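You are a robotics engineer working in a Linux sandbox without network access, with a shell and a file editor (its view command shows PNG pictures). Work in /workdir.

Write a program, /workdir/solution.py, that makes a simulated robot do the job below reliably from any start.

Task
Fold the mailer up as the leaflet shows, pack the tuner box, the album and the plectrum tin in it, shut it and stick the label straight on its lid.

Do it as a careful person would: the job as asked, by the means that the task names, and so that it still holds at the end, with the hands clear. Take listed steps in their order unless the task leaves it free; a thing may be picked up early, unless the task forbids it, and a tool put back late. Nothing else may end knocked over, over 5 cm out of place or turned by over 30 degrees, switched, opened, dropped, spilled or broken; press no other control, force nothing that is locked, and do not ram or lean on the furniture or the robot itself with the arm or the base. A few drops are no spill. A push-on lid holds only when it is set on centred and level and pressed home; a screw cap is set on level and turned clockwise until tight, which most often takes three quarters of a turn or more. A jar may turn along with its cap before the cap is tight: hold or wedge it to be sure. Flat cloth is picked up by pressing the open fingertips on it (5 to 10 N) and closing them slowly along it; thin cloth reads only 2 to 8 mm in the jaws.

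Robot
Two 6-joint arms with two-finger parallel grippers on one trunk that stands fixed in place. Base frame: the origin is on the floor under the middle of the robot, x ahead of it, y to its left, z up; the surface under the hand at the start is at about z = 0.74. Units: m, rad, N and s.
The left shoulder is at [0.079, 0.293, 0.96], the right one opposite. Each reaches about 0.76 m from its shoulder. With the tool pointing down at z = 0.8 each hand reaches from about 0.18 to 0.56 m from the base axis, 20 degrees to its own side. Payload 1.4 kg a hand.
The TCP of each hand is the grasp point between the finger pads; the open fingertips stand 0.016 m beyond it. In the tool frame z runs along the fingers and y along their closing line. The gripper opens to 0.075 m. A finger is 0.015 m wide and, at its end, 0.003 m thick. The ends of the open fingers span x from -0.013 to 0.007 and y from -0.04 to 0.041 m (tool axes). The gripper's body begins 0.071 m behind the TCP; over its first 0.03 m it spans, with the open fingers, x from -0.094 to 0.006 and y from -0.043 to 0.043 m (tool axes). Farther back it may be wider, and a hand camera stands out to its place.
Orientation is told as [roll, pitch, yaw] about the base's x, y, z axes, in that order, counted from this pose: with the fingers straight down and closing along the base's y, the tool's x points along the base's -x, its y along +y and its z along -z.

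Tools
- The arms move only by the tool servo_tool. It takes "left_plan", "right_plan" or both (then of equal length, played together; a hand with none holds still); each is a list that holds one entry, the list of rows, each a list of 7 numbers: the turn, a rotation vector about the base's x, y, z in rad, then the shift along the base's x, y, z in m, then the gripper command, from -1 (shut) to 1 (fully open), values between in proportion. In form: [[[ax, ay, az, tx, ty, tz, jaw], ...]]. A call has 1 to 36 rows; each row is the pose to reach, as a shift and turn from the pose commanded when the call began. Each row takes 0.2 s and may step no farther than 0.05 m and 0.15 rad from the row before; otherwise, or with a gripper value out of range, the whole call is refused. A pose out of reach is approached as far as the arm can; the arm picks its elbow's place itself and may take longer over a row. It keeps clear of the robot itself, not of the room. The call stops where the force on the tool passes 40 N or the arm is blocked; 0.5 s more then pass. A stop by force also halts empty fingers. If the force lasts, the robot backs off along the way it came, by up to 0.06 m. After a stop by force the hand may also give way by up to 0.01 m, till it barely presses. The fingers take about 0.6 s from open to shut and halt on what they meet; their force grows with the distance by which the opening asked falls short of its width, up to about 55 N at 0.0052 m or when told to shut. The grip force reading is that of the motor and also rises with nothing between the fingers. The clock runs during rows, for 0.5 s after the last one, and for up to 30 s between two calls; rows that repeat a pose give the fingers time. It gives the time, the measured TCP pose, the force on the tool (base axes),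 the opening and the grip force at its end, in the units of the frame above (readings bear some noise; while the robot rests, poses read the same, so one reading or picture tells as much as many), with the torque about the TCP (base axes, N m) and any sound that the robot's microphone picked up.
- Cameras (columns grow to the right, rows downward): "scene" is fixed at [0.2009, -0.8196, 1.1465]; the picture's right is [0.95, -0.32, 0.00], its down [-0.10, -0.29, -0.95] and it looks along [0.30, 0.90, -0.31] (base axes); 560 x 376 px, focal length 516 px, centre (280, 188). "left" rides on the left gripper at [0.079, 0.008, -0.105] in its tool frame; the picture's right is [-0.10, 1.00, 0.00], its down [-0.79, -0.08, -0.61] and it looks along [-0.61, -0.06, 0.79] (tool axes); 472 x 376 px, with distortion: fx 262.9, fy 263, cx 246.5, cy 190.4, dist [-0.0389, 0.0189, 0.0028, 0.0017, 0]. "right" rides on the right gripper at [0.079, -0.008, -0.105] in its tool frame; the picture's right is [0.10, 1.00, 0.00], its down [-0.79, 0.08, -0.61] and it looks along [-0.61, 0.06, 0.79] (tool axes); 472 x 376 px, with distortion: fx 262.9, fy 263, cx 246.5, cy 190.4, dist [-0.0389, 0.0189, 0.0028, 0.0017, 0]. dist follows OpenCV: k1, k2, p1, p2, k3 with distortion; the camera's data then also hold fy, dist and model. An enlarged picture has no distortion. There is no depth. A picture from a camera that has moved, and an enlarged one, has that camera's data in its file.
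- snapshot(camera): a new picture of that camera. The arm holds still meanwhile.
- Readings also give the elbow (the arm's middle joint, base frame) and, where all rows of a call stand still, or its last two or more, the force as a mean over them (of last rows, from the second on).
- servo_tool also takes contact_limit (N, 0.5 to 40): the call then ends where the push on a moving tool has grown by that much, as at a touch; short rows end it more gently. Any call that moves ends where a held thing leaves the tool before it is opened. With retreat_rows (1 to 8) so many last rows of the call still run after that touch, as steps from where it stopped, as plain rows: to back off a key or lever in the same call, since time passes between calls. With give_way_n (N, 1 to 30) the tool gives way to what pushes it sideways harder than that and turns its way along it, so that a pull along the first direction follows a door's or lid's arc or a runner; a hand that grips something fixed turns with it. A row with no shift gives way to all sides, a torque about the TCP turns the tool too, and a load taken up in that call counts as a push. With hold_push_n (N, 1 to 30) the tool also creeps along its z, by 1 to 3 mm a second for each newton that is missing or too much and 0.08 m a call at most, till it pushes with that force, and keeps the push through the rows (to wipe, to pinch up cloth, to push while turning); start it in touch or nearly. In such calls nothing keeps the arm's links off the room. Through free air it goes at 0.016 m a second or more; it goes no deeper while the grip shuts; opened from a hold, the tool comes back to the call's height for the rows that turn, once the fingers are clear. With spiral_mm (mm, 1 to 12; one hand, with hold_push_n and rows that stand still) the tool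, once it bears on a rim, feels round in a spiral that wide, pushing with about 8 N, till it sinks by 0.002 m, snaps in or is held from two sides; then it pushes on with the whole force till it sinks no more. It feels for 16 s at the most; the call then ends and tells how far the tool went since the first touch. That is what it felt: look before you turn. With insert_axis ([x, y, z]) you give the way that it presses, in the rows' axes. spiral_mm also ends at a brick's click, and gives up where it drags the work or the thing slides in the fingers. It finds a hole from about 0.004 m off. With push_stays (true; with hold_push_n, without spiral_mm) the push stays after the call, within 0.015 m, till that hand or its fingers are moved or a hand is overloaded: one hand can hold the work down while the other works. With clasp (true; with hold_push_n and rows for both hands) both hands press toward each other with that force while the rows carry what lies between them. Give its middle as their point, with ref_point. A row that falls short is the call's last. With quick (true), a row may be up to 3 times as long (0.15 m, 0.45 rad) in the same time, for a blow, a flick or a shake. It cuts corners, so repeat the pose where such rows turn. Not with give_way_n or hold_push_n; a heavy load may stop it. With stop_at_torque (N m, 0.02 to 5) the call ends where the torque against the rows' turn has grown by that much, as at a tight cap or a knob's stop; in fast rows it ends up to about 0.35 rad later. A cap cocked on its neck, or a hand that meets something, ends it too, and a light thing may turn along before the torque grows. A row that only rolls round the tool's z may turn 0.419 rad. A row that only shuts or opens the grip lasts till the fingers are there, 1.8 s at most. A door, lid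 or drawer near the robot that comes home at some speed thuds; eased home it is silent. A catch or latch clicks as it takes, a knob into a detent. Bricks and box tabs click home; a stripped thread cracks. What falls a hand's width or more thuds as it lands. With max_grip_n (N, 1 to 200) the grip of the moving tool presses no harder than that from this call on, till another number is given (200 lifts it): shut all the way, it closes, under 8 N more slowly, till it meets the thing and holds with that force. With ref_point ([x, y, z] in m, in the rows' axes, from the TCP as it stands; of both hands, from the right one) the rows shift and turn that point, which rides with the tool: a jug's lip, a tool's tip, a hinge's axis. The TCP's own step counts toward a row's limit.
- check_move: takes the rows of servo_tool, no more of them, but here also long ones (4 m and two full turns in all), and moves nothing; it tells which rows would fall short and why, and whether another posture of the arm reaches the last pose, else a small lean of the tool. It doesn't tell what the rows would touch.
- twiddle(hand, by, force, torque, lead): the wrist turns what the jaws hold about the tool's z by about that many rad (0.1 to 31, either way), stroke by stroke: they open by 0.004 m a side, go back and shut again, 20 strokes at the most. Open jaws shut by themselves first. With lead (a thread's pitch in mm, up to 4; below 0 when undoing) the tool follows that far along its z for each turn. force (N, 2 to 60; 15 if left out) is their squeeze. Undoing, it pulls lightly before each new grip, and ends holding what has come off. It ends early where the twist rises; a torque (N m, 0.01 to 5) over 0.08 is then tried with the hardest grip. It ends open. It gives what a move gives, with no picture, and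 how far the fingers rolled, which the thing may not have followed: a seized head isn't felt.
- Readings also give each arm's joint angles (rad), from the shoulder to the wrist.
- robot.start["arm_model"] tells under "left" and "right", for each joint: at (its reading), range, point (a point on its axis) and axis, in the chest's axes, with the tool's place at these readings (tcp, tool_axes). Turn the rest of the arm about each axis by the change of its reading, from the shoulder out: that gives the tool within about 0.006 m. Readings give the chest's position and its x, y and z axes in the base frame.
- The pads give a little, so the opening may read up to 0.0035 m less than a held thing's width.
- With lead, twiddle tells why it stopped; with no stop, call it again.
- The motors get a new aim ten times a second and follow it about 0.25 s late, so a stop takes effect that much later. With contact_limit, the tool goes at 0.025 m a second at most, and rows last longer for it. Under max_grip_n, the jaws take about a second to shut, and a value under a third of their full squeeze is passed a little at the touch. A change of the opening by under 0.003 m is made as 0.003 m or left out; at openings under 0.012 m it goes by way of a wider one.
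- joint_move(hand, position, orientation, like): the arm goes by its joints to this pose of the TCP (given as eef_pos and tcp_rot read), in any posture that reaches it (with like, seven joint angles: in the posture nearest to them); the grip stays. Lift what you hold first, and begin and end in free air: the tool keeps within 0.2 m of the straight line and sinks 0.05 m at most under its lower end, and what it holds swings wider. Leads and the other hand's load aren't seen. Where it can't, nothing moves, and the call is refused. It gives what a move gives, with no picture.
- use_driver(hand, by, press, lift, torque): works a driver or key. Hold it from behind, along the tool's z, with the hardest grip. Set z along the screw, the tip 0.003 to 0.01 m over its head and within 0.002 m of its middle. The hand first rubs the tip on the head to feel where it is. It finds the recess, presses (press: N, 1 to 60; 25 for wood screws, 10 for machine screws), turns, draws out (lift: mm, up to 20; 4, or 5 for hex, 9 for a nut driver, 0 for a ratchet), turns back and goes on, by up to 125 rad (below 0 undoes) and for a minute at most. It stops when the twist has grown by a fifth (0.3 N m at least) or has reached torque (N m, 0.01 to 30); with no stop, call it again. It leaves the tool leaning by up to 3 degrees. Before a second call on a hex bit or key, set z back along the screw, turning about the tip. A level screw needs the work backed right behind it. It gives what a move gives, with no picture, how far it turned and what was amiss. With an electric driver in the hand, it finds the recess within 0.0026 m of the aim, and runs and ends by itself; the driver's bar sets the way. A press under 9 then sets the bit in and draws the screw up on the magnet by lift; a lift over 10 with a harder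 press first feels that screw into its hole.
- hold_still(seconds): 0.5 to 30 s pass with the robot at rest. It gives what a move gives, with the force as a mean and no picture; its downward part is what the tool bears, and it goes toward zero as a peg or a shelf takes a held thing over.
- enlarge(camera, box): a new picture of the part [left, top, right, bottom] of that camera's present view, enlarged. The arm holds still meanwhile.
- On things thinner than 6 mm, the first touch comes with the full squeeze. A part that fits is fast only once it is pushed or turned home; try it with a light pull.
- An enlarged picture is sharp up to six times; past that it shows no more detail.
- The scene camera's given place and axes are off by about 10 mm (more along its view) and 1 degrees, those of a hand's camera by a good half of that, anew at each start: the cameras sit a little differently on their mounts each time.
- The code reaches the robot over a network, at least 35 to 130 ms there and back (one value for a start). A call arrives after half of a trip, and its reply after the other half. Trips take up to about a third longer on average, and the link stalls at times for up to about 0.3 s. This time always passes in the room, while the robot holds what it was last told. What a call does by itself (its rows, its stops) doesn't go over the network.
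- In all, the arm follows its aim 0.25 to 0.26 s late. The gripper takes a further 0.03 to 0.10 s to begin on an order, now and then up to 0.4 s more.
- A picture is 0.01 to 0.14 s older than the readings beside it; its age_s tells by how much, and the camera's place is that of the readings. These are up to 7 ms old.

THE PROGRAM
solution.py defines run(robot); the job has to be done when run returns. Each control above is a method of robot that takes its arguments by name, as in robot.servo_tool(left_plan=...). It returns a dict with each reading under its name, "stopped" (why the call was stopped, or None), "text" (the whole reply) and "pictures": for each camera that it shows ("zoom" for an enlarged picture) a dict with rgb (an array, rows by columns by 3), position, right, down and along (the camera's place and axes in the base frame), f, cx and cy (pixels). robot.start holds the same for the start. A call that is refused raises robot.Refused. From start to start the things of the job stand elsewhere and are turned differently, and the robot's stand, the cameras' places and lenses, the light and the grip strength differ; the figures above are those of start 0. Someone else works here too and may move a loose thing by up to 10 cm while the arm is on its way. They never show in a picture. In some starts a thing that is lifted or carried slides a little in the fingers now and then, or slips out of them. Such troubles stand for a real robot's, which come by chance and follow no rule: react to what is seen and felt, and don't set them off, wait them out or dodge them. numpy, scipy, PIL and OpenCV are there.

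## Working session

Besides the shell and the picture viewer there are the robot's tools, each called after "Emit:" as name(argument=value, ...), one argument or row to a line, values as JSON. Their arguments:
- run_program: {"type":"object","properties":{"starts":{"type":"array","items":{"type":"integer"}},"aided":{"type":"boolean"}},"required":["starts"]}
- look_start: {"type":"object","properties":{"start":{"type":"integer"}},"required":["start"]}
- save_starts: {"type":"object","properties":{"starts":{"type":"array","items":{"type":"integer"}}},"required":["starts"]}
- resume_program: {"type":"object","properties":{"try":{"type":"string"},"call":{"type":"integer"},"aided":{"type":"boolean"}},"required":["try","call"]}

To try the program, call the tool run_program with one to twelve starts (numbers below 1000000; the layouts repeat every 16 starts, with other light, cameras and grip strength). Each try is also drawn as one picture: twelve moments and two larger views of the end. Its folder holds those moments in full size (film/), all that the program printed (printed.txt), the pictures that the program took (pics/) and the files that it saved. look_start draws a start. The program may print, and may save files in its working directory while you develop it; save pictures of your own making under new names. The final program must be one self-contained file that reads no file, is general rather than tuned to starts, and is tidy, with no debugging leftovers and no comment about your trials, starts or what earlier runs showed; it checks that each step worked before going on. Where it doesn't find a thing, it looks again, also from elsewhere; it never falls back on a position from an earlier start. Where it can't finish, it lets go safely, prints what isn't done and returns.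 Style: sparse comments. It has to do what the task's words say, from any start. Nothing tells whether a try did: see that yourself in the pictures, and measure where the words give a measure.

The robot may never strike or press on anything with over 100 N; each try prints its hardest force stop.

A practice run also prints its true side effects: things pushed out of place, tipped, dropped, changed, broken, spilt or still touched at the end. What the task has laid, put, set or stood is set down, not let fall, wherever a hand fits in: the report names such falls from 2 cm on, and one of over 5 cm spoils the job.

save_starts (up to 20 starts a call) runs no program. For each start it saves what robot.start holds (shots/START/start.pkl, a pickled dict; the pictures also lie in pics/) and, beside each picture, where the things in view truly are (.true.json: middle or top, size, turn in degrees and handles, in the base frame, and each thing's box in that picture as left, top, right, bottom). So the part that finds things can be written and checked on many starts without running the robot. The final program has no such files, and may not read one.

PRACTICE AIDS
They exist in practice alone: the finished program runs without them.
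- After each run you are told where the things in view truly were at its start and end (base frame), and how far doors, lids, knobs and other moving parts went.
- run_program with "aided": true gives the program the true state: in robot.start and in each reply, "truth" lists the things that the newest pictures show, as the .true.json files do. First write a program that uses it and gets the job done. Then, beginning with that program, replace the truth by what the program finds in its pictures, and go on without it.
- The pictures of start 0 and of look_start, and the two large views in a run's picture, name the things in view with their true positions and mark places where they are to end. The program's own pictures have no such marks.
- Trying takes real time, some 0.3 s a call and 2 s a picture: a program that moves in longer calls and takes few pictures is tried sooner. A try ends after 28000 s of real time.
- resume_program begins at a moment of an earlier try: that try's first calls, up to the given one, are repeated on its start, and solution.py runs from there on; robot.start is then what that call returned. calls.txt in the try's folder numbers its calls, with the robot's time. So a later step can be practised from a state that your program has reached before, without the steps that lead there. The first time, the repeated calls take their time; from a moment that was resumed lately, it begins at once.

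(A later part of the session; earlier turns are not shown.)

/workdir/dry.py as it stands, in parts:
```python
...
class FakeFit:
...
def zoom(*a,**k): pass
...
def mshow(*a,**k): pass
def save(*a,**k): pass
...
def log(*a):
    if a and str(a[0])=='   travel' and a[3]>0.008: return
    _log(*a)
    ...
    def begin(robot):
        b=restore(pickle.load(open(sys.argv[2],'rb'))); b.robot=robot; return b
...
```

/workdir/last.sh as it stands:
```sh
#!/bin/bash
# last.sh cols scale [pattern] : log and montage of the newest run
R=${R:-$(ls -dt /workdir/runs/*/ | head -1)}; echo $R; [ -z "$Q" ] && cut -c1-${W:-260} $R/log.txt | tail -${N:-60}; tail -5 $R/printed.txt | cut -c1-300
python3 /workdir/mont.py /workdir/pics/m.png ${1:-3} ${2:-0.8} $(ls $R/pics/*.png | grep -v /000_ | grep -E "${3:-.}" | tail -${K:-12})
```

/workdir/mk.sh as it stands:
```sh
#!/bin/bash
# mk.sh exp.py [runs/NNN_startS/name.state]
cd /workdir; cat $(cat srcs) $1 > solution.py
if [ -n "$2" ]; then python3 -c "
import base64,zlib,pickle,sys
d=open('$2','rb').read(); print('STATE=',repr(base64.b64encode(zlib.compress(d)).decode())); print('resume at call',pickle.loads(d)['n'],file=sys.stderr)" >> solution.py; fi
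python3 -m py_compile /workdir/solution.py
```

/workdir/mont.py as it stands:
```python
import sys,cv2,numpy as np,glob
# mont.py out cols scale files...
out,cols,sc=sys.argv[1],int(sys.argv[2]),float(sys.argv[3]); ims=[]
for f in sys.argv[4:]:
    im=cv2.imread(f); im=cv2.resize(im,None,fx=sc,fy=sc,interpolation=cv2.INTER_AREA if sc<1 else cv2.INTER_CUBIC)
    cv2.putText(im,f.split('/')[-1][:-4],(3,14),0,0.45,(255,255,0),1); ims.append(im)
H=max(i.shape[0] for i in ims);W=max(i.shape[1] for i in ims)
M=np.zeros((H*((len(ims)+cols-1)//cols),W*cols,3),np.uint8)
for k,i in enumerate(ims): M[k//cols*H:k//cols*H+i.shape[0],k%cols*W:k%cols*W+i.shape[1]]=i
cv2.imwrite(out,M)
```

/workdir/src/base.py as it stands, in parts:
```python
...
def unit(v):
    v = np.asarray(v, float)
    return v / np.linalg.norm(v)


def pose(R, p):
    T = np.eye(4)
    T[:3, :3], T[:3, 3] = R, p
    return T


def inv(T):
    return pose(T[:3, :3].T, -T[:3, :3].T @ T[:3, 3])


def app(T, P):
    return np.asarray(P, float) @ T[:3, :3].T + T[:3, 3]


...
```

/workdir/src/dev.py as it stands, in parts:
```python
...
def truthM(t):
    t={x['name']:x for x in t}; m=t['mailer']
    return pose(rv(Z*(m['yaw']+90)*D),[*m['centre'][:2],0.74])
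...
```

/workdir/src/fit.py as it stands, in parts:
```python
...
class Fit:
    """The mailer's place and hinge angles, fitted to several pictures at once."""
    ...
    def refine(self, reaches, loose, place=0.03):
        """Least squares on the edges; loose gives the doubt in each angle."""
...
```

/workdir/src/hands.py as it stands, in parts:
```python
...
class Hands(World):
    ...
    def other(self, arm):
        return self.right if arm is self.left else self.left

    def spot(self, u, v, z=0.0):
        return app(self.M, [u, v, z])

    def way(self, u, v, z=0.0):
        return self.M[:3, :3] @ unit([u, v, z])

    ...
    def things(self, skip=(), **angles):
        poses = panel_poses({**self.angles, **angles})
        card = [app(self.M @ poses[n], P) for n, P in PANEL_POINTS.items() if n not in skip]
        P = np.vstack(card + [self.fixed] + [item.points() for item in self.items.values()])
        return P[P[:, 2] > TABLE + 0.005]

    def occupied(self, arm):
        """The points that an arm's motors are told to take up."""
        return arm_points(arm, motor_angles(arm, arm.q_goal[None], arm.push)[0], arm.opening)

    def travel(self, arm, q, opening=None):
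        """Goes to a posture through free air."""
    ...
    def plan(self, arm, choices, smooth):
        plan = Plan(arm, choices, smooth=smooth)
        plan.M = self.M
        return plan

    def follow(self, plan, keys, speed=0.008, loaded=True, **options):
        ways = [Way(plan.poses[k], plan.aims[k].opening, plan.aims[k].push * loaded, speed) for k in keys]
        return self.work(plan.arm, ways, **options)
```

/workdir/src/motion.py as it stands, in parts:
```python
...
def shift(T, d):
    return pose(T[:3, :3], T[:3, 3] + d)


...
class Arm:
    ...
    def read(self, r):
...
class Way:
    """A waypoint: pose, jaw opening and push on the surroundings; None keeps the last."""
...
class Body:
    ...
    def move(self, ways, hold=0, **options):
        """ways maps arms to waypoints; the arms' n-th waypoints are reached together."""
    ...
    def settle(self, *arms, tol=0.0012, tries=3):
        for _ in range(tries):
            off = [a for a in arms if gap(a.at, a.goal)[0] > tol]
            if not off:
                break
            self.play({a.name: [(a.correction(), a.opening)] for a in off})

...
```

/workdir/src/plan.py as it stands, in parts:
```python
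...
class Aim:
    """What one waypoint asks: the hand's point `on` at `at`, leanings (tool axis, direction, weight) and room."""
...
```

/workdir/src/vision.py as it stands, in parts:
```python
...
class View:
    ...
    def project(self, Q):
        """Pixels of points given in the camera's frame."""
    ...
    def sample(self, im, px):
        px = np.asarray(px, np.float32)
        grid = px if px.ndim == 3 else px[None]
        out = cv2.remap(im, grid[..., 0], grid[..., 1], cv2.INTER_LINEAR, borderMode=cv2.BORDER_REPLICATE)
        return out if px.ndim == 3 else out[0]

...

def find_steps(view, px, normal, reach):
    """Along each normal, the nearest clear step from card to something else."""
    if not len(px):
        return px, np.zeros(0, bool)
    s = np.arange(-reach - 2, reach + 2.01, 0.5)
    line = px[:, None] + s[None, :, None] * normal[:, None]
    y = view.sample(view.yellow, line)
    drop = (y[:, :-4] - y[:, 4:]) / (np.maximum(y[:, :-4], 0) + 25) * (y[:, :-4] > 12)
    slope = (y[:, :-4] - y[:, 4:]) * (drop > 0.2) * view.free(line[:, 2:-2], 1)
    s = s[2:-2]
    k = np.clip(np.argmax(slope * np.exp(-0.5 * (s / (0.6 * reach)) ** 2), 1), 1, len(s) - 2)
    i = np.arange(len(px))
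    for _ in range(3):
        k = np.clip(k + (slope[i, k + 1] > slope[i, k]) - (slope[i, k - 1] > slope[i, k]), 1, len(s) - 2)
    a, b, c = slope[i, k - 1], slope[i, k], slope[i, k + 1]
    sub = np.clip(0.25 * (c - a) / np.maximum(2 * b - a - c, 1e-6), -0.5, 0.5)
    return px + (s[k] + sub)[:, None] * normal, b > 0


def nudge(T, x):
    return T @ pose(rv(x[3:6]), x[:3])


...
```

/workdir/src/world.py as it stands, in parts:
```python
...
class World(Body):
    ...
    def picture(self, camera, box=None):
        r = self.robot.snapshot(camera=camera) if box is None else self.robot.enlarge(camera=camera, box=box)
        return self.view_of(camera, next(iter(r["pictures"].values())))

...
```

```bash
cd /workdir && cat src/job.py && sed -n 1,40p src/folds.py && grep -n "def " src/folds.py
```

```text
class Job(Folds):
    def open_off(self, arm, opening=0.03, back=0.06):
        self.move({arm: Way(opening=opening, push=NO_PUSH)}, hold=2)
        self.move({arm: Way(shift(arm.goal, -back * arm.goal[:3, 2]))})

    def let_up(self, hold):
        self.lift_off(hold.arm, hold.poses[0])

    def slide(self, arms, goal):
        """Slides the mailer over the table with the hands that pinch it."""
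        self.move({a: Way(goal @ inv(self.M) @ a.goal, speed=0.012) for a in arms})
        self.M = goal

    def raise_front(self):
        L, R = self.left, self.right
        prise = self.prise_plan(R, "front", (-0.129, -0.06), (-1, 0), 30)
        swept = np.vstack([prise.swept(), self.front_plan(R, 12).swept(slice(0, 11))])
        hold = self.plan_hold(L, [(0.03, 0.02), (0.03, 0.05)], self.things(front=90 * D), swept, self.way(-1, 0) * 5); log(prise.cost, hold.cost)
        for _ in range(3):
            self.take_edge(prise)
            self.hold(hold)
            self.work(R, [Way(push=self.way(1, 0) * 9 - HOLD * Z)]); mshow(self, R, 'push')
            self.move({R: Way()}, hold=2, max_grip_n=17); mshow(self, R, 'tight')
            for w in self.roll_edge(prise): self.work(R, [w]); mshow(self, R, 'roll')
            held = R.width > 0.052
            self.work(R, [Way(push=-HOLD * Z)])
            self.leave_edge(R); tshow(self)
            if held:
                break
            self.let_up(hold)
        self.look(0, front=(0, 30))
        plan = self.front_plan(R, max(self.angles["front"] / D, 3), self.occupied(L)); log(np.round(plan.costs))
        poses = self.approach(plan)
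        self.land(R, poses[1])
        T = shift(poses[2], self.way(1, 0) * 0.002)
        T[2, 3] = R.at[2, 3] - 0.002
        self.move({R: Way(T, speed=0.004)})
        self.follow(plan, range(2, 11), 0.006)
        self.move({R: Way()}, hold=3); mshow(self, R, 'grasp')
        self.let_up(hold)
        self.park(L)
        self.follow(plan, range(11, 16), 0.005); tshow(self)
        self.robot.hold_still(seconds=20)
        self.follow(plan, (14, 13, 12, 11))
        self.move({R: Way(opening=0.03, push=NO_PUSH)}, hold=2)
        self.angles['front'] = 87 * D
        self.look(front=(60, 100), fear_l=(-24, 9), fear_r=(-24, 9))
        self.move({R: Way(opening=0.0)}, hold=3)

    def raise_back(self):
        L, R = self.left, self.right
        self.slide([R], self.station); self.look()
        plan = self.back_plan(L); log(np.round(plan.costs))
        swing = np.vstack([self.things(back=a * D) for a in (10, 45, 70, 90, 104)])
        hold = self.plan_hold(R, [(-0.01, 0.0), (-0.02, -0.015)], swing, plan.swept(slice(0, 12)), self.way(1, 0) * 2); log(hold.cost, hold.choice)
        poses = self.approach(plan)
        self.land(L, poses[1])
        down = R.goal
        self.move({R: Way(turn(self.way(1, 0), down[:3, 3], 1.5 * D) @ turn(self.way(0, 1), self.spot(0.316, 0), 7 * D) @ down, speed=0.01)})
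        T = poses[2].copy()
        T[2, 3] = L.at[2, 3] - 0.001
        self.move({L: Way(T, speed=0.005)}); zoom(self, (0.08, 0.05, 0.03), 0.5)
        self.move({R: Way(down, speed=0.01)})
        self.open_off(R, 0.02)
        self.hold(hold)
        before = self.M
        self.look(back=(0, 18), wing_l=(0, 30)); save(self, 'under')
        plan.poses = [self.M @ inv(before) @ T for T in plan.poses]
        self.swing_back(plan, hold)

    def swing_back(self, plan, hold):
        L, R = self.left, self.right
        self.follow(plan, range(3, 10)); self.angles['back'] = 100 * D; self.look(back=(80, 120), lid=(-9, 24), wing_l=(-9, 30))
        self.follow(plan, [10])
        self.move({L: Way()}, hold=3)
        self.follow(plan, (11, 12)); mshow(self, L, 'wing')
        self.let_up(hold)
        self.park(R)
        self.follow(plan, range(13, 17)); mshow(self, L, 'over'); self.angles['back'] = 145 * D; self.look(back=(126, 165), lid=(-18, 24))
        self.robot.hold_still(seconds=30); tshow(self)
        self.follow(plan, (15, 14, 13, 12, 17), 0.01, False)
        self.open_off(L, 0.06, 0.07)
        self.park(L)
        self.angles.update(radians(back=87, lid=0, wing_l=0))
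        self.look(0.016, back=(51, 105), lid=(-15, 24), wing_l=(-24, 24), bear_l=(-24, 9), bear_r=(-24, 9))

    def fold_front_ears(self):
        arms = self.left, self.right
        plans = {a: self.front_ear_plan(a) for a in arms}; log(*[np.round(p.costs) for p in plans.values()])
        for a in arms:
            self.approach(plans[a])
            self.follow(plans[a], [1])
        self.move({a: Way(plans[a].poses[2], 0.0) for a in arms}, hold=3)
        for a in arms:
            self.follow(plans[a], range(3, 10))
            self.robot.hold_still(seconds=4); tshow(self)
            self.follow(plans[a], (8, 7, 6))
        self.angles.update(radians(fear_l=92, fear_r=92))
        self.look()
        self.slide(arms, self.station)
        self.move({a: Way(opening=0.02) for a in arms}, hold=2)
        self.move({a: Way(shift(a.goal, -0.05 * a.goal[:3, 2])) for a in arms})
        self.park(*arms)
        self.look(fear_l=(60, 110), fear_r=(60, 110), front=(66, 96))

    def hold_beside(self, plan):
        k = plan.arm.side
        hold = self.plan_hold(self.other(plan.arm), [(0.0, -k * 0.03), (0.0, -k * 0.05), (0.01, -k * 0.065)], self.things(), plan.swept(), self.way(0, k))
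        log(np.round(plan.costs), hold.cost, hold.choice)
        self.approach(plan)
        self.hold(hold)
        return hold

    def fold_back_ear(self, arm):
        plan = self.back_ear_plan(arm)
        hold, n = self.hold_beside(plan), len(plan.Q)
        self.follow(plan, range(1, n))
        self.robot.hold_still(seconds=4); tshow(self)
        self.follow(plan, range(n - 2, n - 8, -1), loaded=False)
        self.move({arm: Way(shift(arm.goal, -0.06 * arm.goal[:3, 2]))})
        self.angles['bear_' + NAME[arm.side]] = 90 * D
        self.let_up(hold)
        self.park(hold.arm, arm)
        self.look(back=(51, 99), **{'bear_' + NAME[arm.side]: (60, 120)})

    def stand_back(self, arm):
        plan = self.upright_plan(arm); log(np.round(plan.costs))
        self.approach(plan)
        self.follow(plan, (1, 2))
        self.move({arm: Way()}, hold=3)
        self.follow(plan, (3, 4)); zoom(self, (0, 0, 0.05), 0.5)
        self.follow(plan, (5, 6))
        self.angles["back"] = 86 * D
        self.park(arm)
        self.look(back=(60, 99), lid=(-15, 24))

    def steady(self, holder, *plans):
        """Takes the front wall, clear of the other hand's plans."""
        steady = self.steady_plan(holder, np.vstack([p.swept() for p in plans])); log(*[np.round(p.costs) for p in plans], np.round(steady.costs), steady.choice)
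        self.approach(steady)
        self.follow(steady, (1, 2))
        self.move({holder: Way()}, hold=3)
        self.follow(steady, [3], loaded=False); mshow(self, holder, 'steady')
        self.angles["front"] = 90 * D

    def fold_side(self, arm):
        holder, k, n = self.other(arm), arm.side, NAME[arm.side]
        plan = self.side_plan(arm)
        self.steady(holder, plan)
        poses, down = self.approach(plan), holder.goal
        tip = turn(self.way(k, 0), self.spot(0, -k * 0.108), 4.5 * D) @ turn(self.way(0, 1), self.spot(0.0665, 0), 4 * D)
        self.follow(plan, [1])
        self.move({holder: Way(tip @ down, speed=0.004)})
        self.follow(plan, [2], 0.005)
        self.move({holder: [Way(down, speed=0.004), Way(push=-STEADY * Z)], arm: Way(poses[3], push=plan.aims[3].push, speed=0.004)})
        steps(self, plan, [[4, 5, 6, 7, 8], [9, 10, 11, 12], [13, 14], [15, 16], [17, 18], [19, 20, 21]], 'side', speed=0.005)
        self.clicks = 0
        for stroke in range(6):
            self.follow(plan, [22], 0.005, max_grip_n=200)
            self.move({arm: Way()}, hold=4); mshow(self, arm, 'crimp')
            self.move({arm: Way()}, hold=2, max_grip_n=14 + 2 * stroke)
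            self.move({arm: [Way(push=-(13 + 2 * stroke) * Z), Way(poses[23], speed=0.002)]}); mshow(self, arm, 'stroke')
            self.move({arm: Way(push=NO_PUSH)})
            arm.rest()
            self.move({arm: Way(opening=0.016)}, hold=1, max_grip_n=200)
            if self.clicks and stroke:
                break
            self.move({arm: Way(poses[22])})
        self.open_off(arm, 0.03)
        self.open_off(holder, 0.03)
        self.park(holder, arm)
        self.angles.update(radians(**{"outer_" + n: 90, "top_" + n: 84, "inner_" + n: 96}))
        self.look()

    def fold_tuck(self, plan):
        arm = plan.arm
        self.approach(plan)
        self.follow(plan, (1, 2))
        self.move({arm: Way()}, hold=3); mshow(self, arm, 'tuck')
        steps(self, plan, [[3, 4], [5, 6], [7, 8]], 'tuck'); zoom(self, (0.03, 0, 0.14), 0.5)
        self.robot.hold_still(seconds=5)
        self.follow(plan, (7, 6, 5))
        steps(self, plan, [9, 10], 'tuck')
        self.angles["tuck"] = 66 * D
        self.park(arm)
        self.look(tuck=(36, 99), lid=(-24, 15))

    def fold_wing(self, arm):
        plan, wing = self.wing_plan(arm), "wing_" + NAME[arm.side]
        self.approach(plan)
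        steps(self, plan, [[1, 2], [3, 4], [5, 6], [7], [8, 9], [10], [11]], 'wing', speed=0.006); zoom(self, (0.03, 0, 0.14), 0.5)
        steps(self, plan, [12], 'wing')
        self.robot.hold_still(seconds=3); tshow(self)
        steps(self, plan, [13], 'wing')
        self.angles[wing] = 95 * D
        self.park(arm)
        self.look(lid=(-24, 24), **{wing: (60, 129)})

    def close_lid(self):
        pairs = []
        for arm in (self.left, self.right):
            stop = self.stop_plan(self.other(arm))
            plan = self.close_plan(arm, stop.swept(slice(1, 2)))
            pairs.append((plan, self.stop_plan(stop.arm, plan.swept()))); log(np.round(plan.costs), np.round(pairs[-1][1].costs))
        plan, stop = min(pairs, key=lambda p: p[0].cost + p[1].cost)
        arm = plan.arm
        self.land(stop.arm, self.approach(stop)[1])
        self.move({stop.arm: Way(push=-10 * Z)}); mshow(self, stop.arm, 'stop')
        self.approach(plan)
        for keys in ([1, 2], [3], [4], [5], [6], [7], [8], [9], [10], [11, 12], [13]):
            self.move({arm: [Way(plan.poses[k], plan.aims[k].opening, plan.aims[k].push, 0.005) for k in keys]}); mshow(self, arm, keys)
            if keys[0] in (6, 7, 8, 9, 10, 13): zoom(self, (0, 0, 0.1), 0.4)
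        self.lift_off(arm, shift(arm.goal, 0.06 * Z))
        self.angles.update(radians(lid=90, tuck=90))
        self.park(arm)
        self.let_up(stop)
        self.park(stop.arm)
        self.look(lid=(12, 96), tuck=(60, 99))

    def press(self, arm, spots, force):
        """Presses on the lid with the shut fingertips."""
        lean = self.way(0.1, -0.3 * arm.side, -1)
        for u, v in spots:
            down = Aim(self.spot(u, v, 0.066), leans=[(Z, lean, 4)], push=-force * Z, things=self.things(["lid", "tuck"]), other=self.occupied(self.other(arm)))
            plan = self.plan(arm, [[Aim(down.at + 0.04 * Z, leans=down.leans), down]], 8)
            self.travel(arm, plan.Q[0], 0.0)
            self.move({arm: Way(plan.poses[1], speed=0.004)}); mshow(self, arm, 'on')
            for f in np.arange(6, force + 1, 6): self.move({arm: Way(push=-f * Z)}, hold=1); mshow(self, arm, f)
            self.lift_off(arm, plan.poses[0]); mshow(self, arm, 'off')


NAME = {1: "l", -1: "r"}
STEADY = 12.0  # N with which the mailer is held down by its front wall


def radians(**angles):
    return {n: a * D for n, a in angles.items()}


class Folds(Hands):
    """How the hands go about each fold."""

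    def prise_plan(self, arm, panel, edge, out, roll=44, lean=(0.1, 0), other=None):
        o, choices = self.way(*out), []
        pivot = app(self.frame(panel), [*edge, 0]) - 0.0705 * o
        pivot[2] = TABLE + THICK
        other = self.occupied(self.other(arm)) if other is None else other
        for s in (-1, 1):
            def aim(a, up=0.0):
                leans = [(Y * s, o * np.cos(a * D) + Z * np.sin(a * D), 30), (Z, self.way(*lean, -1), 3)]
                return Aim(pivot + up * Z, [0, -s * 0.0375, 0], leans, 0.075, -(0 if up else HOLD) * Z, self.things(), other, touch=not up)
            choices.append([aim(-2.3, 0.03), aim(-2.3), aim(roll / 2), aim(roll)])
        return self.plan(arm, choices, 4)

    def take_edge(self, plan):
        """Stands one finger beyond a flat flap's crease and squeezes the other on its edge."""
        arm, far, offset = plan.arm, plan.aims[0].on, 0.0
        inward = unit(plan.poses[1][:3, :3] @ far * [1, 1, 0])
        for _ in range(4):
            self.land(arm, shift(self.approach(plan)[1], offset * inward))
            arm.lever = 0.4 * far
            self.move({arm: [Way(push=-HOLD * Z), Way(push=2.5 * inward - HOLD * Z)]}); mshow(self, arm, 'down')
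            self.move({arm: Way(opening=0.0)}, hold=3, max_grip_n=10); mshow(self, arm, 'shut')
            if arm.width > 0.063:
                arm.rest()
                return
            offset += 0.003 if arm.width > 0.052 else -0.003
            self.leave_edge(arm)
        raise Failed("a flap's edge was not caught")
7:def radians(**angles):
14:    def prise_plan(self, arm, panel, edge, out, roll=44, lean=(0.1, 0), other=None):
20:            def aim(a, up=0.0):
26:    def take_edge(self, plan):
42:    def roll_edge(self, plan):
50:    def leave_edge(self, arm):
56:    def hook(self, panel, edge, out, s, opening, keys, lean=(0.1, 0), other=NOTHING):
73:    def pinch(self, panel, place, along, s, angles, opening=0.0, back=0.0, push=NO_PUSH, on=0, skip=(), firm=25, other=NOTHING, dip=0.0):
81:    def front_plan(self, arm, now, other=NOTHING):
95:    def front_ear_plan(self, arm, first=NOTHING, last=NOTHING):
104:    def slip_under(self, under, length):
110:    def side_grip(self, panel, k, s, angles, place, slant, opening, force=(0, 0), dip=0, on=0):
116:    def back_plan(self, arm):
120:            def aim(a, place, slant, dip=0, opening=0.024, force=(0, 2.5), bent=8, on=1):
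131:    def back_ear_plan(self, arm, other=NOTHING):
145:    def upright_plan(self, arm):
150:            def aim(a, opening, back=0.0, force=0):
156:    def steady_plan(self, arm, other=NOTHING):
161:                def aim(angles, opening=0.0, back=0.0, **more):
166:    def side_plan(self, arm):
172:        def shape(a, b):
176:            def aim(at, tilt, things, opening=0.0, push=NO_PUSH, face=0.003, up=0.0, touch=True):
180:            def rest(a, b):
198:    def tuck_plan(self, arm):
206:    def wing_plan(self, arm):
226:    def close_plan(self, arm, other=NOTHING):
247:    def stop_plan(self, arm, other=NOTHING):
```

```bash
cd /workdir && python3 - <<'E'
s=open('src/vision.py').read()
s=s.replace('''def find_steps(view, px, normal, reach):
    """Along each normal, the nearest clear step from card to something else."""''','''def find_steps(view, px, normal, reach, tone=None):
    """Along each normal, the nearest clear step from card (or what is bright in tone) to something else."""''')
s=s.replace("y = view.sample(view.yellow, line)","y = view.sample(view.yellow if tone is None else tone, line)")
open('src/vision.py','w').write(s)
E
cat > src/things.py <<'E'


LABEL = np.array([0.114, 0.076])
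NIP = 0.012  # how much of the label's length is between the fingers


def hull_points(view, P):
    """Of these points, those on the rim of their picture, with their pixels and outward normals."""
    px = view.project(app(inv(view.T), P))
    hull = cv2.convexHull(px.astype(np.float32))[:, 0]
    t = np.roll(hull, -1, 0) - hull
    n = np.c_[t[:, 1], -t[:, 0]] / (np.linalg.norm(t, axis=1)[:, None] + 1e-9)
    depth = px @ n.T - np.sum(n * hull, 1)
    i = np.flatnonzero((depth.max(1) > -0.7) & view.free(px))
    return i, px[i], n[depth[i].argmax(1)]


def fit_rim(views, tones, model, sigma, reaches=(20, 12, 7, 4, 3)):
    """The x for which the points model(x) fill what is bright in each view's tone, and the share of rim found."""
    sigma = np.array(sigma, float)
    x = np.zeros(len(sigma))
    for reach in reaches:
        found, count = [], 10
        for v, tone in zip(views, tones):
            i, px, normal = hull_points(v, model(x))
            seen, ok = find_steps(v, px, normal, reach, tone)
            found.append((v, i[ok], seen[ok], normal[ok]))
            count += len(i)

        def res(x):
            P = model(x)
            return np.concatenate([np.sum((v.project(app(inv(v.T), P[i])) - seen) * n, 1) for v, i, seen, n in found] + [2 * x / sigma])
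        r = least_squares(res, x, loss="cauchy", f_scale=max(reach / 4, 1), x_scale=sigma, max_nfev=15)
        x = r.x
    return x, np.sum(np.abs(r.fun[:-len(x)]) < 1.3) / count


def rectangle(a, b, step=0.003):
    return panel_rim(np.array([(-a, -b), (a, -b), (a, b), (-a, b)]) / 2, step)


def panel_rim(outline, step):
    return np.array([a + (b - a) * t for a, b in zip(outline, np.roll(outline, -1, 0))
                     for t in np.linspace(0, 1, int(np.linalg.norm(b - a) / step) + 1, endpoint=False)])


def bent(s, root, tip):
    """Reach and drop along a sheet whose slope goes from root to tip, as under a load at its end."""
    t = np.linspace(0, 1, 21)
    slope = tip + (root - tip) * (1 - (t[1:] + t[:-1]) / 2) ** 2
    free = LABEL[0] - NIP
    return [np.interp(s, t * free, np.r_[0, np.cumsum(f(slope))] * free / 20) for f in (np.cos, np.sin)]


def hanging(x):
    """The held label's rim in the frame of its root: x along it, z out of its face."""
    P = rectangle(*LABEL) + [LABEL[0] / 2 - NIP, 0]
    P = P[P[:, 0] > 0.004]
    reach, drop = bent(P[:, 0], 0, x)
    return np.c_[reach, P[:, 1], -drop]
E
sed -i 's#src/world.py#src/things.py src/world.py#' srcs; cat srcs
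cat > exp/e42.py <<'E'
ROOT=pose(np.c_[Z,-X,-Y],[0,0,0])
def lay_plan(b,arm,root,spot=(0.002,-0.02)):
    far,free,choices=b.spot(spot[0]+LABEL[0]/2,spot[1],0.0655),LABEL[0]-NIP,[]
    u,v=b.way(1,0),b.way(0,1)
    for p in np.array([25,35,45,55])*D:
        def aim(tip,part=1.0,up=0.0):
            reach,drop=np.array(bent(free,p,tip))*part+[free*(1-part),0]
            leans=[(root[:3,1],v,60),(root[:3,0],u*np.cos(p)-Z*np.sin(p),12),(root[:3,0],u,1.5)]
            return Aim(far-reach*u+(drop+up+0.003*(1-part))*Z,root[:3,3],leans,things=b.things())
        hang=p+12*D*np.cos(p)
        choices.append([aim(hang,up=0.02),aim(hang),aim(p*0.7),aim(p*0.35),aim(0),aim(0,0.5),aim(0,0)])
    return b.plan(arm,choices,2)
def run(robot):
    b=begin(robot); L,R=b.left,b.right
    def lab():
        for t in b.robot.truth:
            if t['name']=='label':
                T=truthM(b.robot.truth) if any(x['name']=='mailer' for x in b.robot.truth) else None
                log('   label',{k:v for k,v in t.items() if k not in('name','box')}, T is not None and ((app(inv(T),t['centre'])*1000).round(1), round(np.arctan2(T[1,0],T[0,0])/D,1)))
    p=lay_plan(b,R,ROOT); log(np.round(p.costs),p.choice)
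    b.move({R:Way(shift(R.goal,0.04*Z))})
    b.travel(R,p.Q[0],0.0); b.settle(R)
    save(b,'over')
    pts=[b.spot(u,v,z) for u in(-.07,.07) for v in(-.11,.11) for z in (0,0.1)]
    views=b.views(pts,0.02); lab()
    root=ROOT
    x,share=fit_rim([v for v in views if v.arm is not R],[v.im[...,2] for v in views if v.arm is not R],lambda x:app(R.at@nudge(ROOT,x),hanging(x[6]+0.15)),[.005,.005,.003,.04,.1,.08,.15])
    log(x[:3]*1000,x[3:]/D,share)
E
python3 dry.py exp/e42.py runs/072_start3/held.state 2>&1 | tail -3; ./mk.sh exp/e42.py runs/072_start3/held.state
```

```text
src/base.py src/motion.py src/vision.py src/fit.py src/plan.py src/things.py src/world.py src/hands.py src/folds.py src/job.py src/dev.py
  File "<string>", line 116, in _picture
  File "<string>", line 21, in picture
AttributeError: 'Fake' object has no attribute 'enlarge'resume at call 515
```

Emit:
resume_program(
  try="072_start3",
  call=515,
  aided=true,
)

```text
start 3: the program ran to its end; ended at 1123 s after 8 calls; force stops 0; side effects: ml label is still touched; picture: runs/073_start3/film.png
truly, at the start (base frame, m): mailer middle [0.364, -0.008, 0.741], turned -90.0 degrees; tuner box middle [0.432, 0.293, 0.749], turned 22.0 degrees; mailer inside top [0.368, -0.008, 0.743], turned -90.0 degrees; album middle [0.573, 0.24, 0.748], turned 86.0 degrees; plectrum tin middle [0.256, 0.31, 0.748], turned -111.0 degrees; label middle [0.484, -0.266, 0.815], turned -97.0 degrees; mailer front wall middle [0.266, -0.007, 0.741], turned to 0.0 degrees (shut 90.0, open 0.0); mailer right front ear middle [0.266, -0.142, 0.741], turned to -0.0 degrees (shut 90.0, open 0.0); mailer left inner wall middle [0.365, 0.201, 0.741], turned to 0.0 degrees (shut 90.0, open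 0.0); mailer right outer wall middle [0.362, -0.148, 0.741], turned to 0.0 degrees (shut 90.0, open 0.0); mailer left wall top middle [0.365, 0.167, 0.741], turned to 0.0 degrees (shut 90.0, open 0.0); mailer right wall top middle [0.362, -0.183, 0.741], turned to 0.0 degrees (shut 90.0, open 0.0); mailer left outer wall middle [0.365, 0.132, 0.741], turned to 0.0 degrees (shut 90.0, open 0.0); mailer left front ear middle [0.268, 0.128, 0.741], turned to -0.0 degrees (shut 90.0, open 0.0); mailer right inner wall middle [0.362, -0.217, 0.741], turned to 0.0 degrees (shut 90.0, open 0.0); mailer back wall middle [0.462, -0.009, 0.741], turned to -0.0 degrees (shut 90.0, open 0.0)
truly, at the end (base frame, m): mailer middle [0.37, 0.002, 0.741], turned -101.0 degrees; tuner box middle [0.432, 0.293, 0.749], turned 22.0 degrees; album middle [0.573, 0.24, 0.748], turned 86.0 degrees; plectrum tin middle [0.256, 0.31, 0.748], turned -111.0 degrees; label middle [0.386, -0.016, 0.865], turned -97.0 degrees; mailer lid middle [0.371, 0.002, 0.802], turned to 90.8 degrees (shut 90.0, open 0.0); mailer right wall top middle [0.35, -0.101, 0.805], turned to 80.3 degrees (shut 90.0, open 0.0); mailer front wall middle [0.305, 0.015, 0.773], turned to 89.2 degrees (shut 90.0, open 0.0); mailer tuck flap middle [0.308, 0.014, 0.772], turned to 88.8 degrees (shut 90.0, open 0.0); mailer right lid wing middle [0.352, -0.091, 0.779], turned to 94.2 degrees (shut 90.0, open 0.0); mailer right inner wall middle [0.351, -0.097, 0.775], turned to 99.0 degrees (shut 90.0, open 0.0); mailer back wall middle [0.435, -0.01, 0.773], turned to 91.2 degrees (shut 90.0, open 0.0); mailer left wall top middle [0.39, 0.106, 0.805], turned to 80.1 degrees (shut 90.0, open 0.0); mailer right front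 ear middle [0.314, -0.094, 0.772], turned to 89.6 degrees (shut 90.0, open 0.0); mailer right outer wall middle [0.35, -0.104, 0.773], turned to 89.6 degrees (shut 90.0, open 0.0); mailer left lid wing middle [0.388, 0.096, 0.779], turned to 92.9 degrees (shut 90.0, open 0.0)
truly, parts that move: mailer front wall turns from 90 (shut) to 0 (open) degrees: 0 at the start, 0 to 89.2 on the way, 89.2 at the end; mailer right front ear turns from 90 (shut) to 0 (open) degrees: -0 at the start, -0 to 89.6 on the way, 89.6 at the end; mailer left inner wall turns from 90 (shut) to 0 (open) degrees: 0 at the start, 0 to 99.2 on the way, 99.2 at the end; mailer right outer wall turns from 90 (shut) to 0 (open) degrees: 0 at the start, 0 to 89.6 on the way, 89.6 at the end; mailer left wall top turns from 90 (shut) to 0 (open) degrees: 0 at the start, 0 to 80.1 on the way, 80.1 at the end; mailer right wall top turns from 90 (shut) to 0 (open) degrees: 0 at the start, 0 to 80.3 on the way, 80.3 at the end; mailer left outer wall turns from 90 (shut) to 0 (open) degrees: 0 at the start, 0 to 89.6 on the way, 89.6 at the end; mailer left front ear turns from 90 (shut) to 0 (open) degrees: -0 at the start, -0 to 89.6 on the way, 89.6 at the end
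```

```bash
cd /workdir && N=30 W=400 ./last.sh 3 1.0
```

```text
/workdir/runs/073_start3/
[1. 1. 1. 1. 1. 1. 2.] 2
   travel right 11 0.089
== saved over call 520 t 1122.6
   label {'centre': [0.386, -0.016, 0.865], 'size': [0.076, 0.114, 0.0], 'yaw': -97.0, 'tilt': 55, 'foot_top_z': [0.818, 0.911]} (array([ 19.1, -14.6, 125. ]), np.float64(-11.0))
[12.09305076 -4.18064925  0.64860069] [-0.95171337  4.29485204 -0.91063681 -1.3841744 ] 0.7557251908396947
```

View /workdir/pics/m.png

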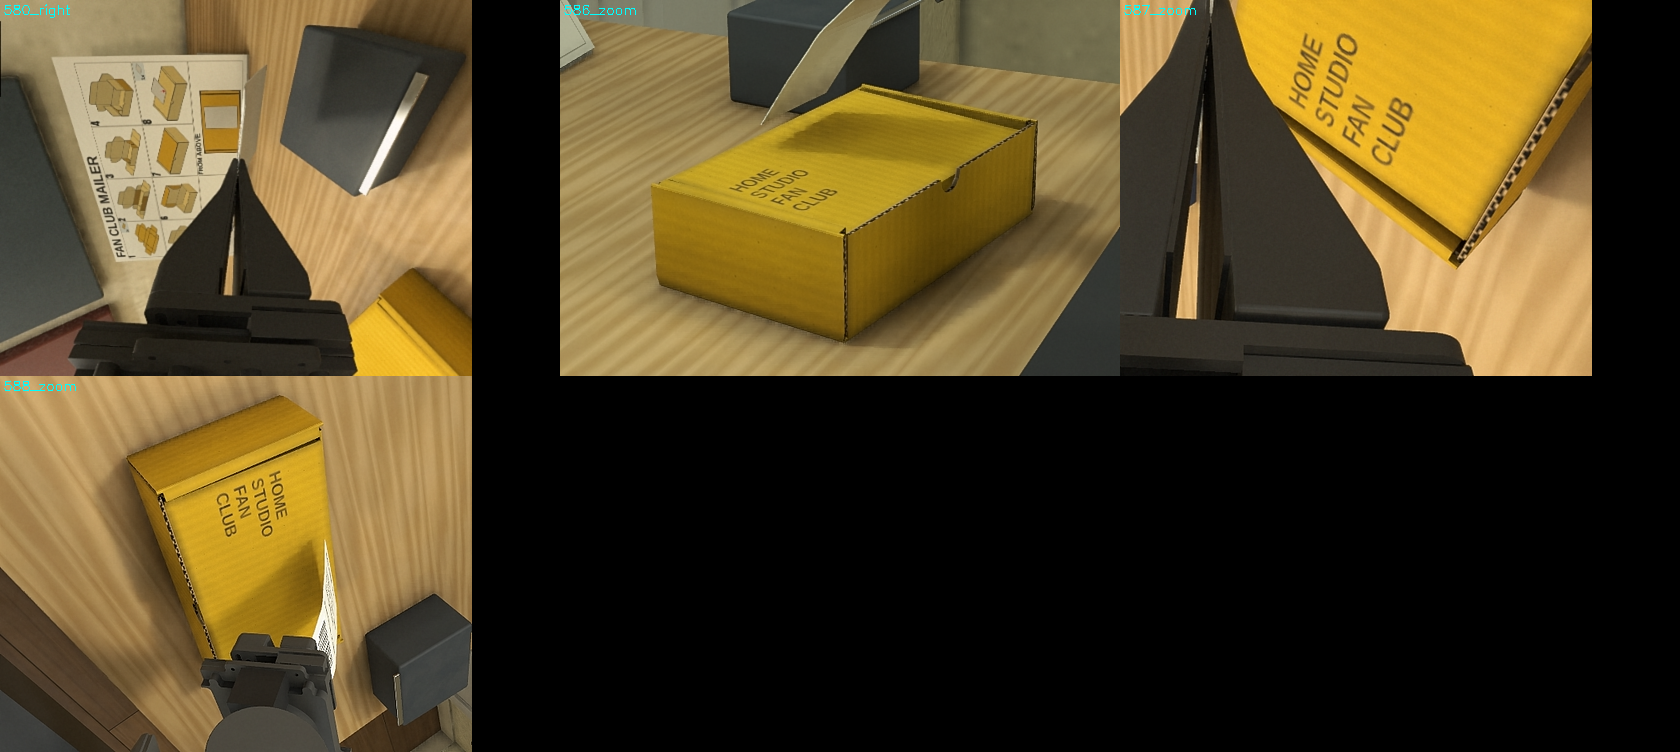

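```bash
cd /workdir && cat > exp/e42.py <<'E'
ROOT=pose(np.c_[Z,-X,-Y],[0,0,0])
def lay_plan(b,arm,root,sag,spot=(0.002,-0.02),pitches=(25,35,45,55)):
    far,free,choices=b.spot(spot[0]+LABEL[0]/2,spot[1],0.0655),LABEL[0]-NIP,[]
    u,v=b.way(1,0),b.way(0,1)
    for p in np.array(pitches)*D:
        def aim(tip,part=1.0,up=0.0):
            reach,drop=np.array(bent(free,p,tip))*part+[free*(1-part),0]
            leans=[(root[:3,1],v,60),(root[:3,0],u*np.cos(p)-Z*np.sin(p),12),(root[:3,0],u,1.5)]
            return Aim(far-reach*u+(drop+up+0.002*(1-part))*Z,root[:3,3],leans,things=b.things())
        hang=p+sag
        choices.append([aim(hang,up=0.025),aim(hang),aim(p*0.7),aim(p*0.35),aim(0),aim(0,0.5),aim(0,0)])
    return b.plan(arm,choices,2)
def watch(b,arm,point,way,distance=0.25,opening=0.075):
    camera=nudge(b.lenses[arm.name].on_hand,arm.mount)
    ray=camera[:3,:3]@unit([0,-0.25,1])
    aim=Aim(point,camera[:3,3]+distance*ray,[(ray,way,6)],opening,things=b.things(),other=b.occupied(b.other(arm)),firm=0.1,room=0.04,touch=False)
    p=b.plan(arm,[[aim]],1); log('watch',p.cost,p.poses[0][:3,:3]@ray,way)
    b.travel(arm,p.Q[0],opening)
def run(robot):
    b=begin(robot); L,R=b.left,b.right
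    def lab():
        for t in b.robot.truth:
            if t['name']=='label':
                T=truthM(b.robot.truth) if any(x['name']=='mailer' for x in b.robot.truth) else None
                log('   label',{k:v for k,v in t.items() if k not in('name','box','size')}, T is not None and ((app(inv(T),t['centre'])*1000).round(1), round(np.arctan2(T[1,0],T[0,0])/D,1)))
    watch(b,L,b.spot(0.02,-0.02,0.1),b.way(-0.45,-0.55,-0.7))
    root,sag=ROOT,0.15
    for k in range(2):
        pts=[b.spot(u,v,z) for u in(-.07,.07) for v in(-.11,.11) for z in (0,0.17)]
        views=[b.zoom(c,pts,0.01) for c in('left','scene')]; lab()
        fit=Fit(views,b.M,b.angles); fit.refine((14,9,5,3,3),{},0.015); log(fit.share,(fit.M-b.M)[:3,3]*1000,fit.errors*1000)
        b.M=fit.M
        for j,v in enumerate(views): v.T=inv(fit.camera(j))
        for vs in(views[:1],views):
            x,share=fit_rim(vs,[v.im[...,2] for v in vs],lambda x:app(R.at@nudge(root,x),hanging(x[6]+sag)),[.008,.005,.003,.04,.1,.08,.15])
            T=inv(b.M)@R.at@nudge(root,x); P=app(T,hanging(x[6]+sag))
            log(x[:3]*1000,x[3:]/D,share,'across',(T[:3,1]/D).round(1),'mid',(P.mean(0)*1000).round(1),'low',P[:,2].min())
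        root,sag=nudge(root,x),sag+x[6]
        p=lay_plan(b,R,root,sag,pitches=[45]); log(np.round(p.costs),p.choice)
        b.follow(p,[0]); b.settle(R)
    save(b,'aimed')
    for k in range(1,7):
        b.move({R:Way(p.poses[k],speed=0.003)}); b.settle(R,tries=1); mshow(b,R,k); b.zoom('scene',[b.spot(0,-0.02,0.08)],0.09); lab()
        if k in(2,4,6): b.picture('left')
    save(b,'laid')
E
./mk.sh exp/e42.py runs/073_start3/over.state
```

```text
resume at call 520
```

Emit:
resume_program(
  try="073_start3",
  call=520,
  aided=true,
)

```text
start 3: the program ran to its end; ended at 1162 s after 35 calls; force stops 0; side effects: ml label is still touched; picture: runs/074_start3/film.png
truly, at the start (base frame, m): mailer middle [0.364, -0.008, 0.741], turned -90.0 degrees; tuner box middle [0.432, 0.293, 0.749], turned 22.0 degrees; mailer inside top [0.368, -0.008, 0.743], turned -90.0 degrees; album middle [0.573, 0.24, 0.748], turned 86.0 degrees; plectrum tin middle [0.256, 0.31, 0.748], turned -111.0 degrees; label middle [0.484, -0.266, 0.815], turned -97.0 degrees; mailer front wall middle [0.266, -0.007, 0.741], turned to 0.0 degrees (shut 90.0, open 0.0); mailer right front ear middle [0.266, -0.142, 0.741], turned to -0.0 degrees (shut 90.0, open 0.0); mailer left inner wall middle [0.365, 0.201, 0.741], turned to 0.0 degrees (shut 90.0, open 0.0); mailer right outer wall middle [0.362, -0.148, 0.741], turned to 0.0 degrees (shut 90.0, open 0.0); mailer left wall top middle [0.365, 0.167, 0.741], turned to 0.0 degrees (shut 90.0, open 0.0); mailer right wall top middle [0.362, -0.183, 0.741], turned to 0.0 degrees (shut 90.0, open 0.0); mailer left outer wall middle [0.365, 0.132, 0.741], turned to 0.0 degrees (shut 90.0, open 0.0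); mailer left front ear middle [0.268, 0.128, 0.741], turned to -0.0 degrees (shut 90.0, open 0.0); mailer right inner wall middle [0.362, -0.217, 0.741], turned to 0.0 degrees (shut 90.0, open 0.0); mailer back wall middle [0.462, -0.009, 0.741], turned to -0.0 degrees (shut 90.0, open 0.0)
truly, at the end (base frame, m): mailer middle [0.369, 0.004, 0.741], turned -101.0 degrees; tuner box middle [0.432, 0.293, 0.749], turned 22.0 degrees; album middle [0.573, 0.24, 0.748], turned 86.0 degrees; plectrum tin middle [0.256, 0.31, 0.748], turned -111.0 degrees; label middle [0.372, -0.019, 0.816], turned -101.0 degrees; mailer lid middle [0.37, 0.004, 0.802], turned to 91.5 degrees (shut 90.0, open 0.0); mailer front wall middle [0.303, 0.017, 0.773], turned to 89.3 degrees (shut 90.0, open 0.0); mailer tuck flap middle [0.306, 0.017, 0.772], turned to 88.0 degrees (shut 90.0, open 0.0); mailer right wall top middle [0.349, -0.099, 0.805], turned to 80.3 degrees (shut 90.0, open 0.0); mailer right lid wing middle [0.351, -0.089, 0.779], turned to 94.2 degrees (shut 90.0, open 0.0); mailer right front ear middle [0.312, -0.092, 0.772], turned to 89.6 degrees (shut 90.0, open 0.0); mailer right inner wall middle [0.349, -0.095, 0.775], turned to 99.0 degrees (shut 90.0, open 0.0); mailer right outer wall middle [0.348, -0.102, 0.773], turned to 89.6 degrees (shut 90.0, open 0.0); mailer left wall top middle [0.389, 0.107, 0.805], turned to 80.1 degrees (shut 90.0, open 0.0); mailer back wall middle [0.434, -0.009, 0.773], turned to 90.6 degrees (shut 90.0, open 0.0); mailer left lid wing middle [0.388, 0.098, 0.779], turned to 92.9 degrees (shut 90.0, open 0.0)
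truly, parts that move: mailer front wall turns from 90 (shut) to 0 (open) degrees: 0 at the start, 0 to 89.3 on the way, 89.3 at the end; mailer right front ear turns from 90 (shut) to 0 (open) degrees: -0 at the start, -0 to 89.6 on the way, 89.6 at the end; mailer left inner wall turns from 90 (shut) to 0 (open) degrees: 0 at the start, 0 to 99.2 on the way, 99.2 at the end; mailer right outer wall turns from 90 (shut) to 0 (open) degrees: 0 at the start, 0 to 89.6 on the way, 89.6 at the end; mailer left wall top turns from 90 (shut) to 0 (open) degrees: 0 at the start, 0 to 80.1 on the way, 80.1 at the end; mailer right wall top turns from 90 (shut) to 0 (open) degrees: 0 at the start, 0 to 80.3 on the way, 80.3 at the end; mailer left outer wall turns from 90 (shut) to 0 (open) degrees: 0 at the start, 0 to 89.6 on the way, 89.6 at the end; mailer left front ear turns from 90 (shut) to 0 (open) degrees: -0 at the start, -0 to -0 on the way, -0 at the end
```

```bash
cd /workdir && N=40 W=300 K=12 ./last.sh 4 0.8
```

```text
/workdir/runs/074_start3/
watch 4.436675921059283e-08 [-0.54794539 -0.45528917 -0.70176037] [-0.54797013 -0.45526522 -0.70175659]
   travel left 14 0.044
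   label {'centre': [0.387, -0.014, 0.867], 'yaw': -97.0, 'tilt': 55, 'foot_top_z': [0.82, 0.913]} (array([ 19.7, -12.5, 127. ]), np.float64(-11.0))
0.6815440289505428 [-1.88405428  1.47186396  0.        ] [[-1.51173119  1.13147975  3.2450926   2.41271707  3.93466289  1.14536507]
 [ 0.17634371 -0.13226159 -0.22966439  0.29753755  0.07054588  0.02959013]]
[-3.28783724  2.8396691  -0.14147557] [-0.61082606 -0.00803904  3.56996829  5.35900983] 0.84 across [-3.1 57.2  2.2] mid [ 35.5 -12.7 113.2] low 0.08244709170946458
[-2.33919141  2.23356658 -1.55625287] [-0.7316832  -2.01327903  3.52001388  8.65259753] 0.8686131386861314 across [-3.2 57.2  2. ] mid [ 35.2 -13.4 111.6] low 0.08078633779667889
[1. 1. 1. 1. 1. 1. 2.] 0
   label {'centre': [0.394, -0.022, 0.874], 'yaw': -101.0, 'tilt': 56, 'foot_top_z': [0.828, 0.921]} (array([ 28.1, -19. , 134. ]), np.float64(-11.0))
0.6864406779661016 [-0.26374193  0.44132174  0.        ] [[-1.66383997  1.20008656  2.94794822  2.88174369  4.08367552  0.53566931]
 [ 0.18604329 -0.13530438 -0.35326303  0.39976963  0.11225023  0.05096059]]
[-0.34683425 -0.97404102 -0.02356546] [ 0.4980897   0.97090431 -0.1249808  -2.83772406] 0.8533333333333334 across [ 0.7 57.3  0.6] mid [ 42.3 -20.8 119.6] low 0.08959161815137348
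[ 0.45967564 -0.81357891 -0.26938718] [ 0.27892262 -0.10603932 -0.34132494 -0.42836875] 0.8897058823529411 across [ 0.7 57.3  0.3] mid [ 42.4 -21.  118.8] low 0.08859862909331655
[1. 1. 1. 1. 1. 1. 2.] 0
== saved aimed call 534 t 1143.5
536 1 r goal [  5.  -21.6 149.9] at [  5.5 -22.5 147.6] rot [ 0.  -0.1  0.1] F [-1.3 -1.6 -0.2] w 0.0004 {'lid': 90.8, 'top_l': 80.1, 'top_r': 80.3, 'tuck': 88.8, 'front': 89.2, 'wing_r': 94.2, 'back': 91.2, 'wing_l': 92.9, 'inner_r': 99.0, 'inner_l': 99.2, 'outer_r': 89.6}
   label {'centre': [0.395, -0.022, 0.851], 'yaw': -100.0, 'tilt': 54, 'foot_top_z': [0.806, 0.896]} (array([ 29.1, -18.8, 111. ]), np.float64(-11.0))
539 2 r goal [-20.8 -21.6 125.3] at [-20.9 -21.7 123.8] rot [ 0.1 -0.3 -0.1] F [-0.   1.6 -0.2] w 0.0004 {}
   label {'centre': [0.38, -0.019, 0.839], 'yaw': -100.0, 'tilt': 35, 'foot_top_z': [0.806, 0.871]} (array([ 13.8, -18.7,  99. ]), np.float64(-11.0))
543 3 r goal [-29.5 -21.6 108.8] at [-30.1 -26.7 105.1] rot [-0.7 -0.4 -0.3] F [-0.2 -2.8 -0.3] w 0.0004 {}
   label {'centre': [0.374, -0.024, 0.829], 'yaw': -101.0, 'tilt': 22, 'foot_top_z': [0.806, 0.853]} (array([  8.9, -24.8,  89. ]), np.float64(-11.0))
546 4 r goal [-34.4 -21.6  91. ] at [-34.1 -23.5  90. ] rot [ 0.1 -0.4 -0.2] F [-0.  -2.5 -0.2] w 0.0004 {}
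   label {'centre': [0.373, -0.02, 0.821], 'yaw': -101.0, 'tilt': 4, 'foot_top_z': [0.806, 0.837]} (array([  8.5, -22.8,  81. ]), np.float64(-11.0))
550 5 r goal [-37.5 -21.6  79.2] at [-35.4 -23.1  82.9] rot [ 0.  -1.6 -0.3] F [ 0. -5.  6.] w 0.0004 {}
   label {'centre': [0.372, -0.02, 0.817], 'yaw': -101.0, 'tilt': 2, 'foot_top_z': [0.803, 0.83]} (array([  7.5, -23. ,  77. ]), np.float64(-11.0))
553 6 r goal [-40.5 -21.6  67.6] at [-35.5 -22.4  80.9] rot [ 0.  -3.3 -0.3] F [-3.9 -0.6 12.3] w 0.0004 {}
   label {'centre': [0.372, -0.019, 0.816], 'yaw': -101.0, 'tilt': 2, 'foot_top_z': [0.803, 0.83]} (array([  7.3, -22. ,  76. ]), np.float64(-11.0))
== saved laid call 555 t 1162.0
```

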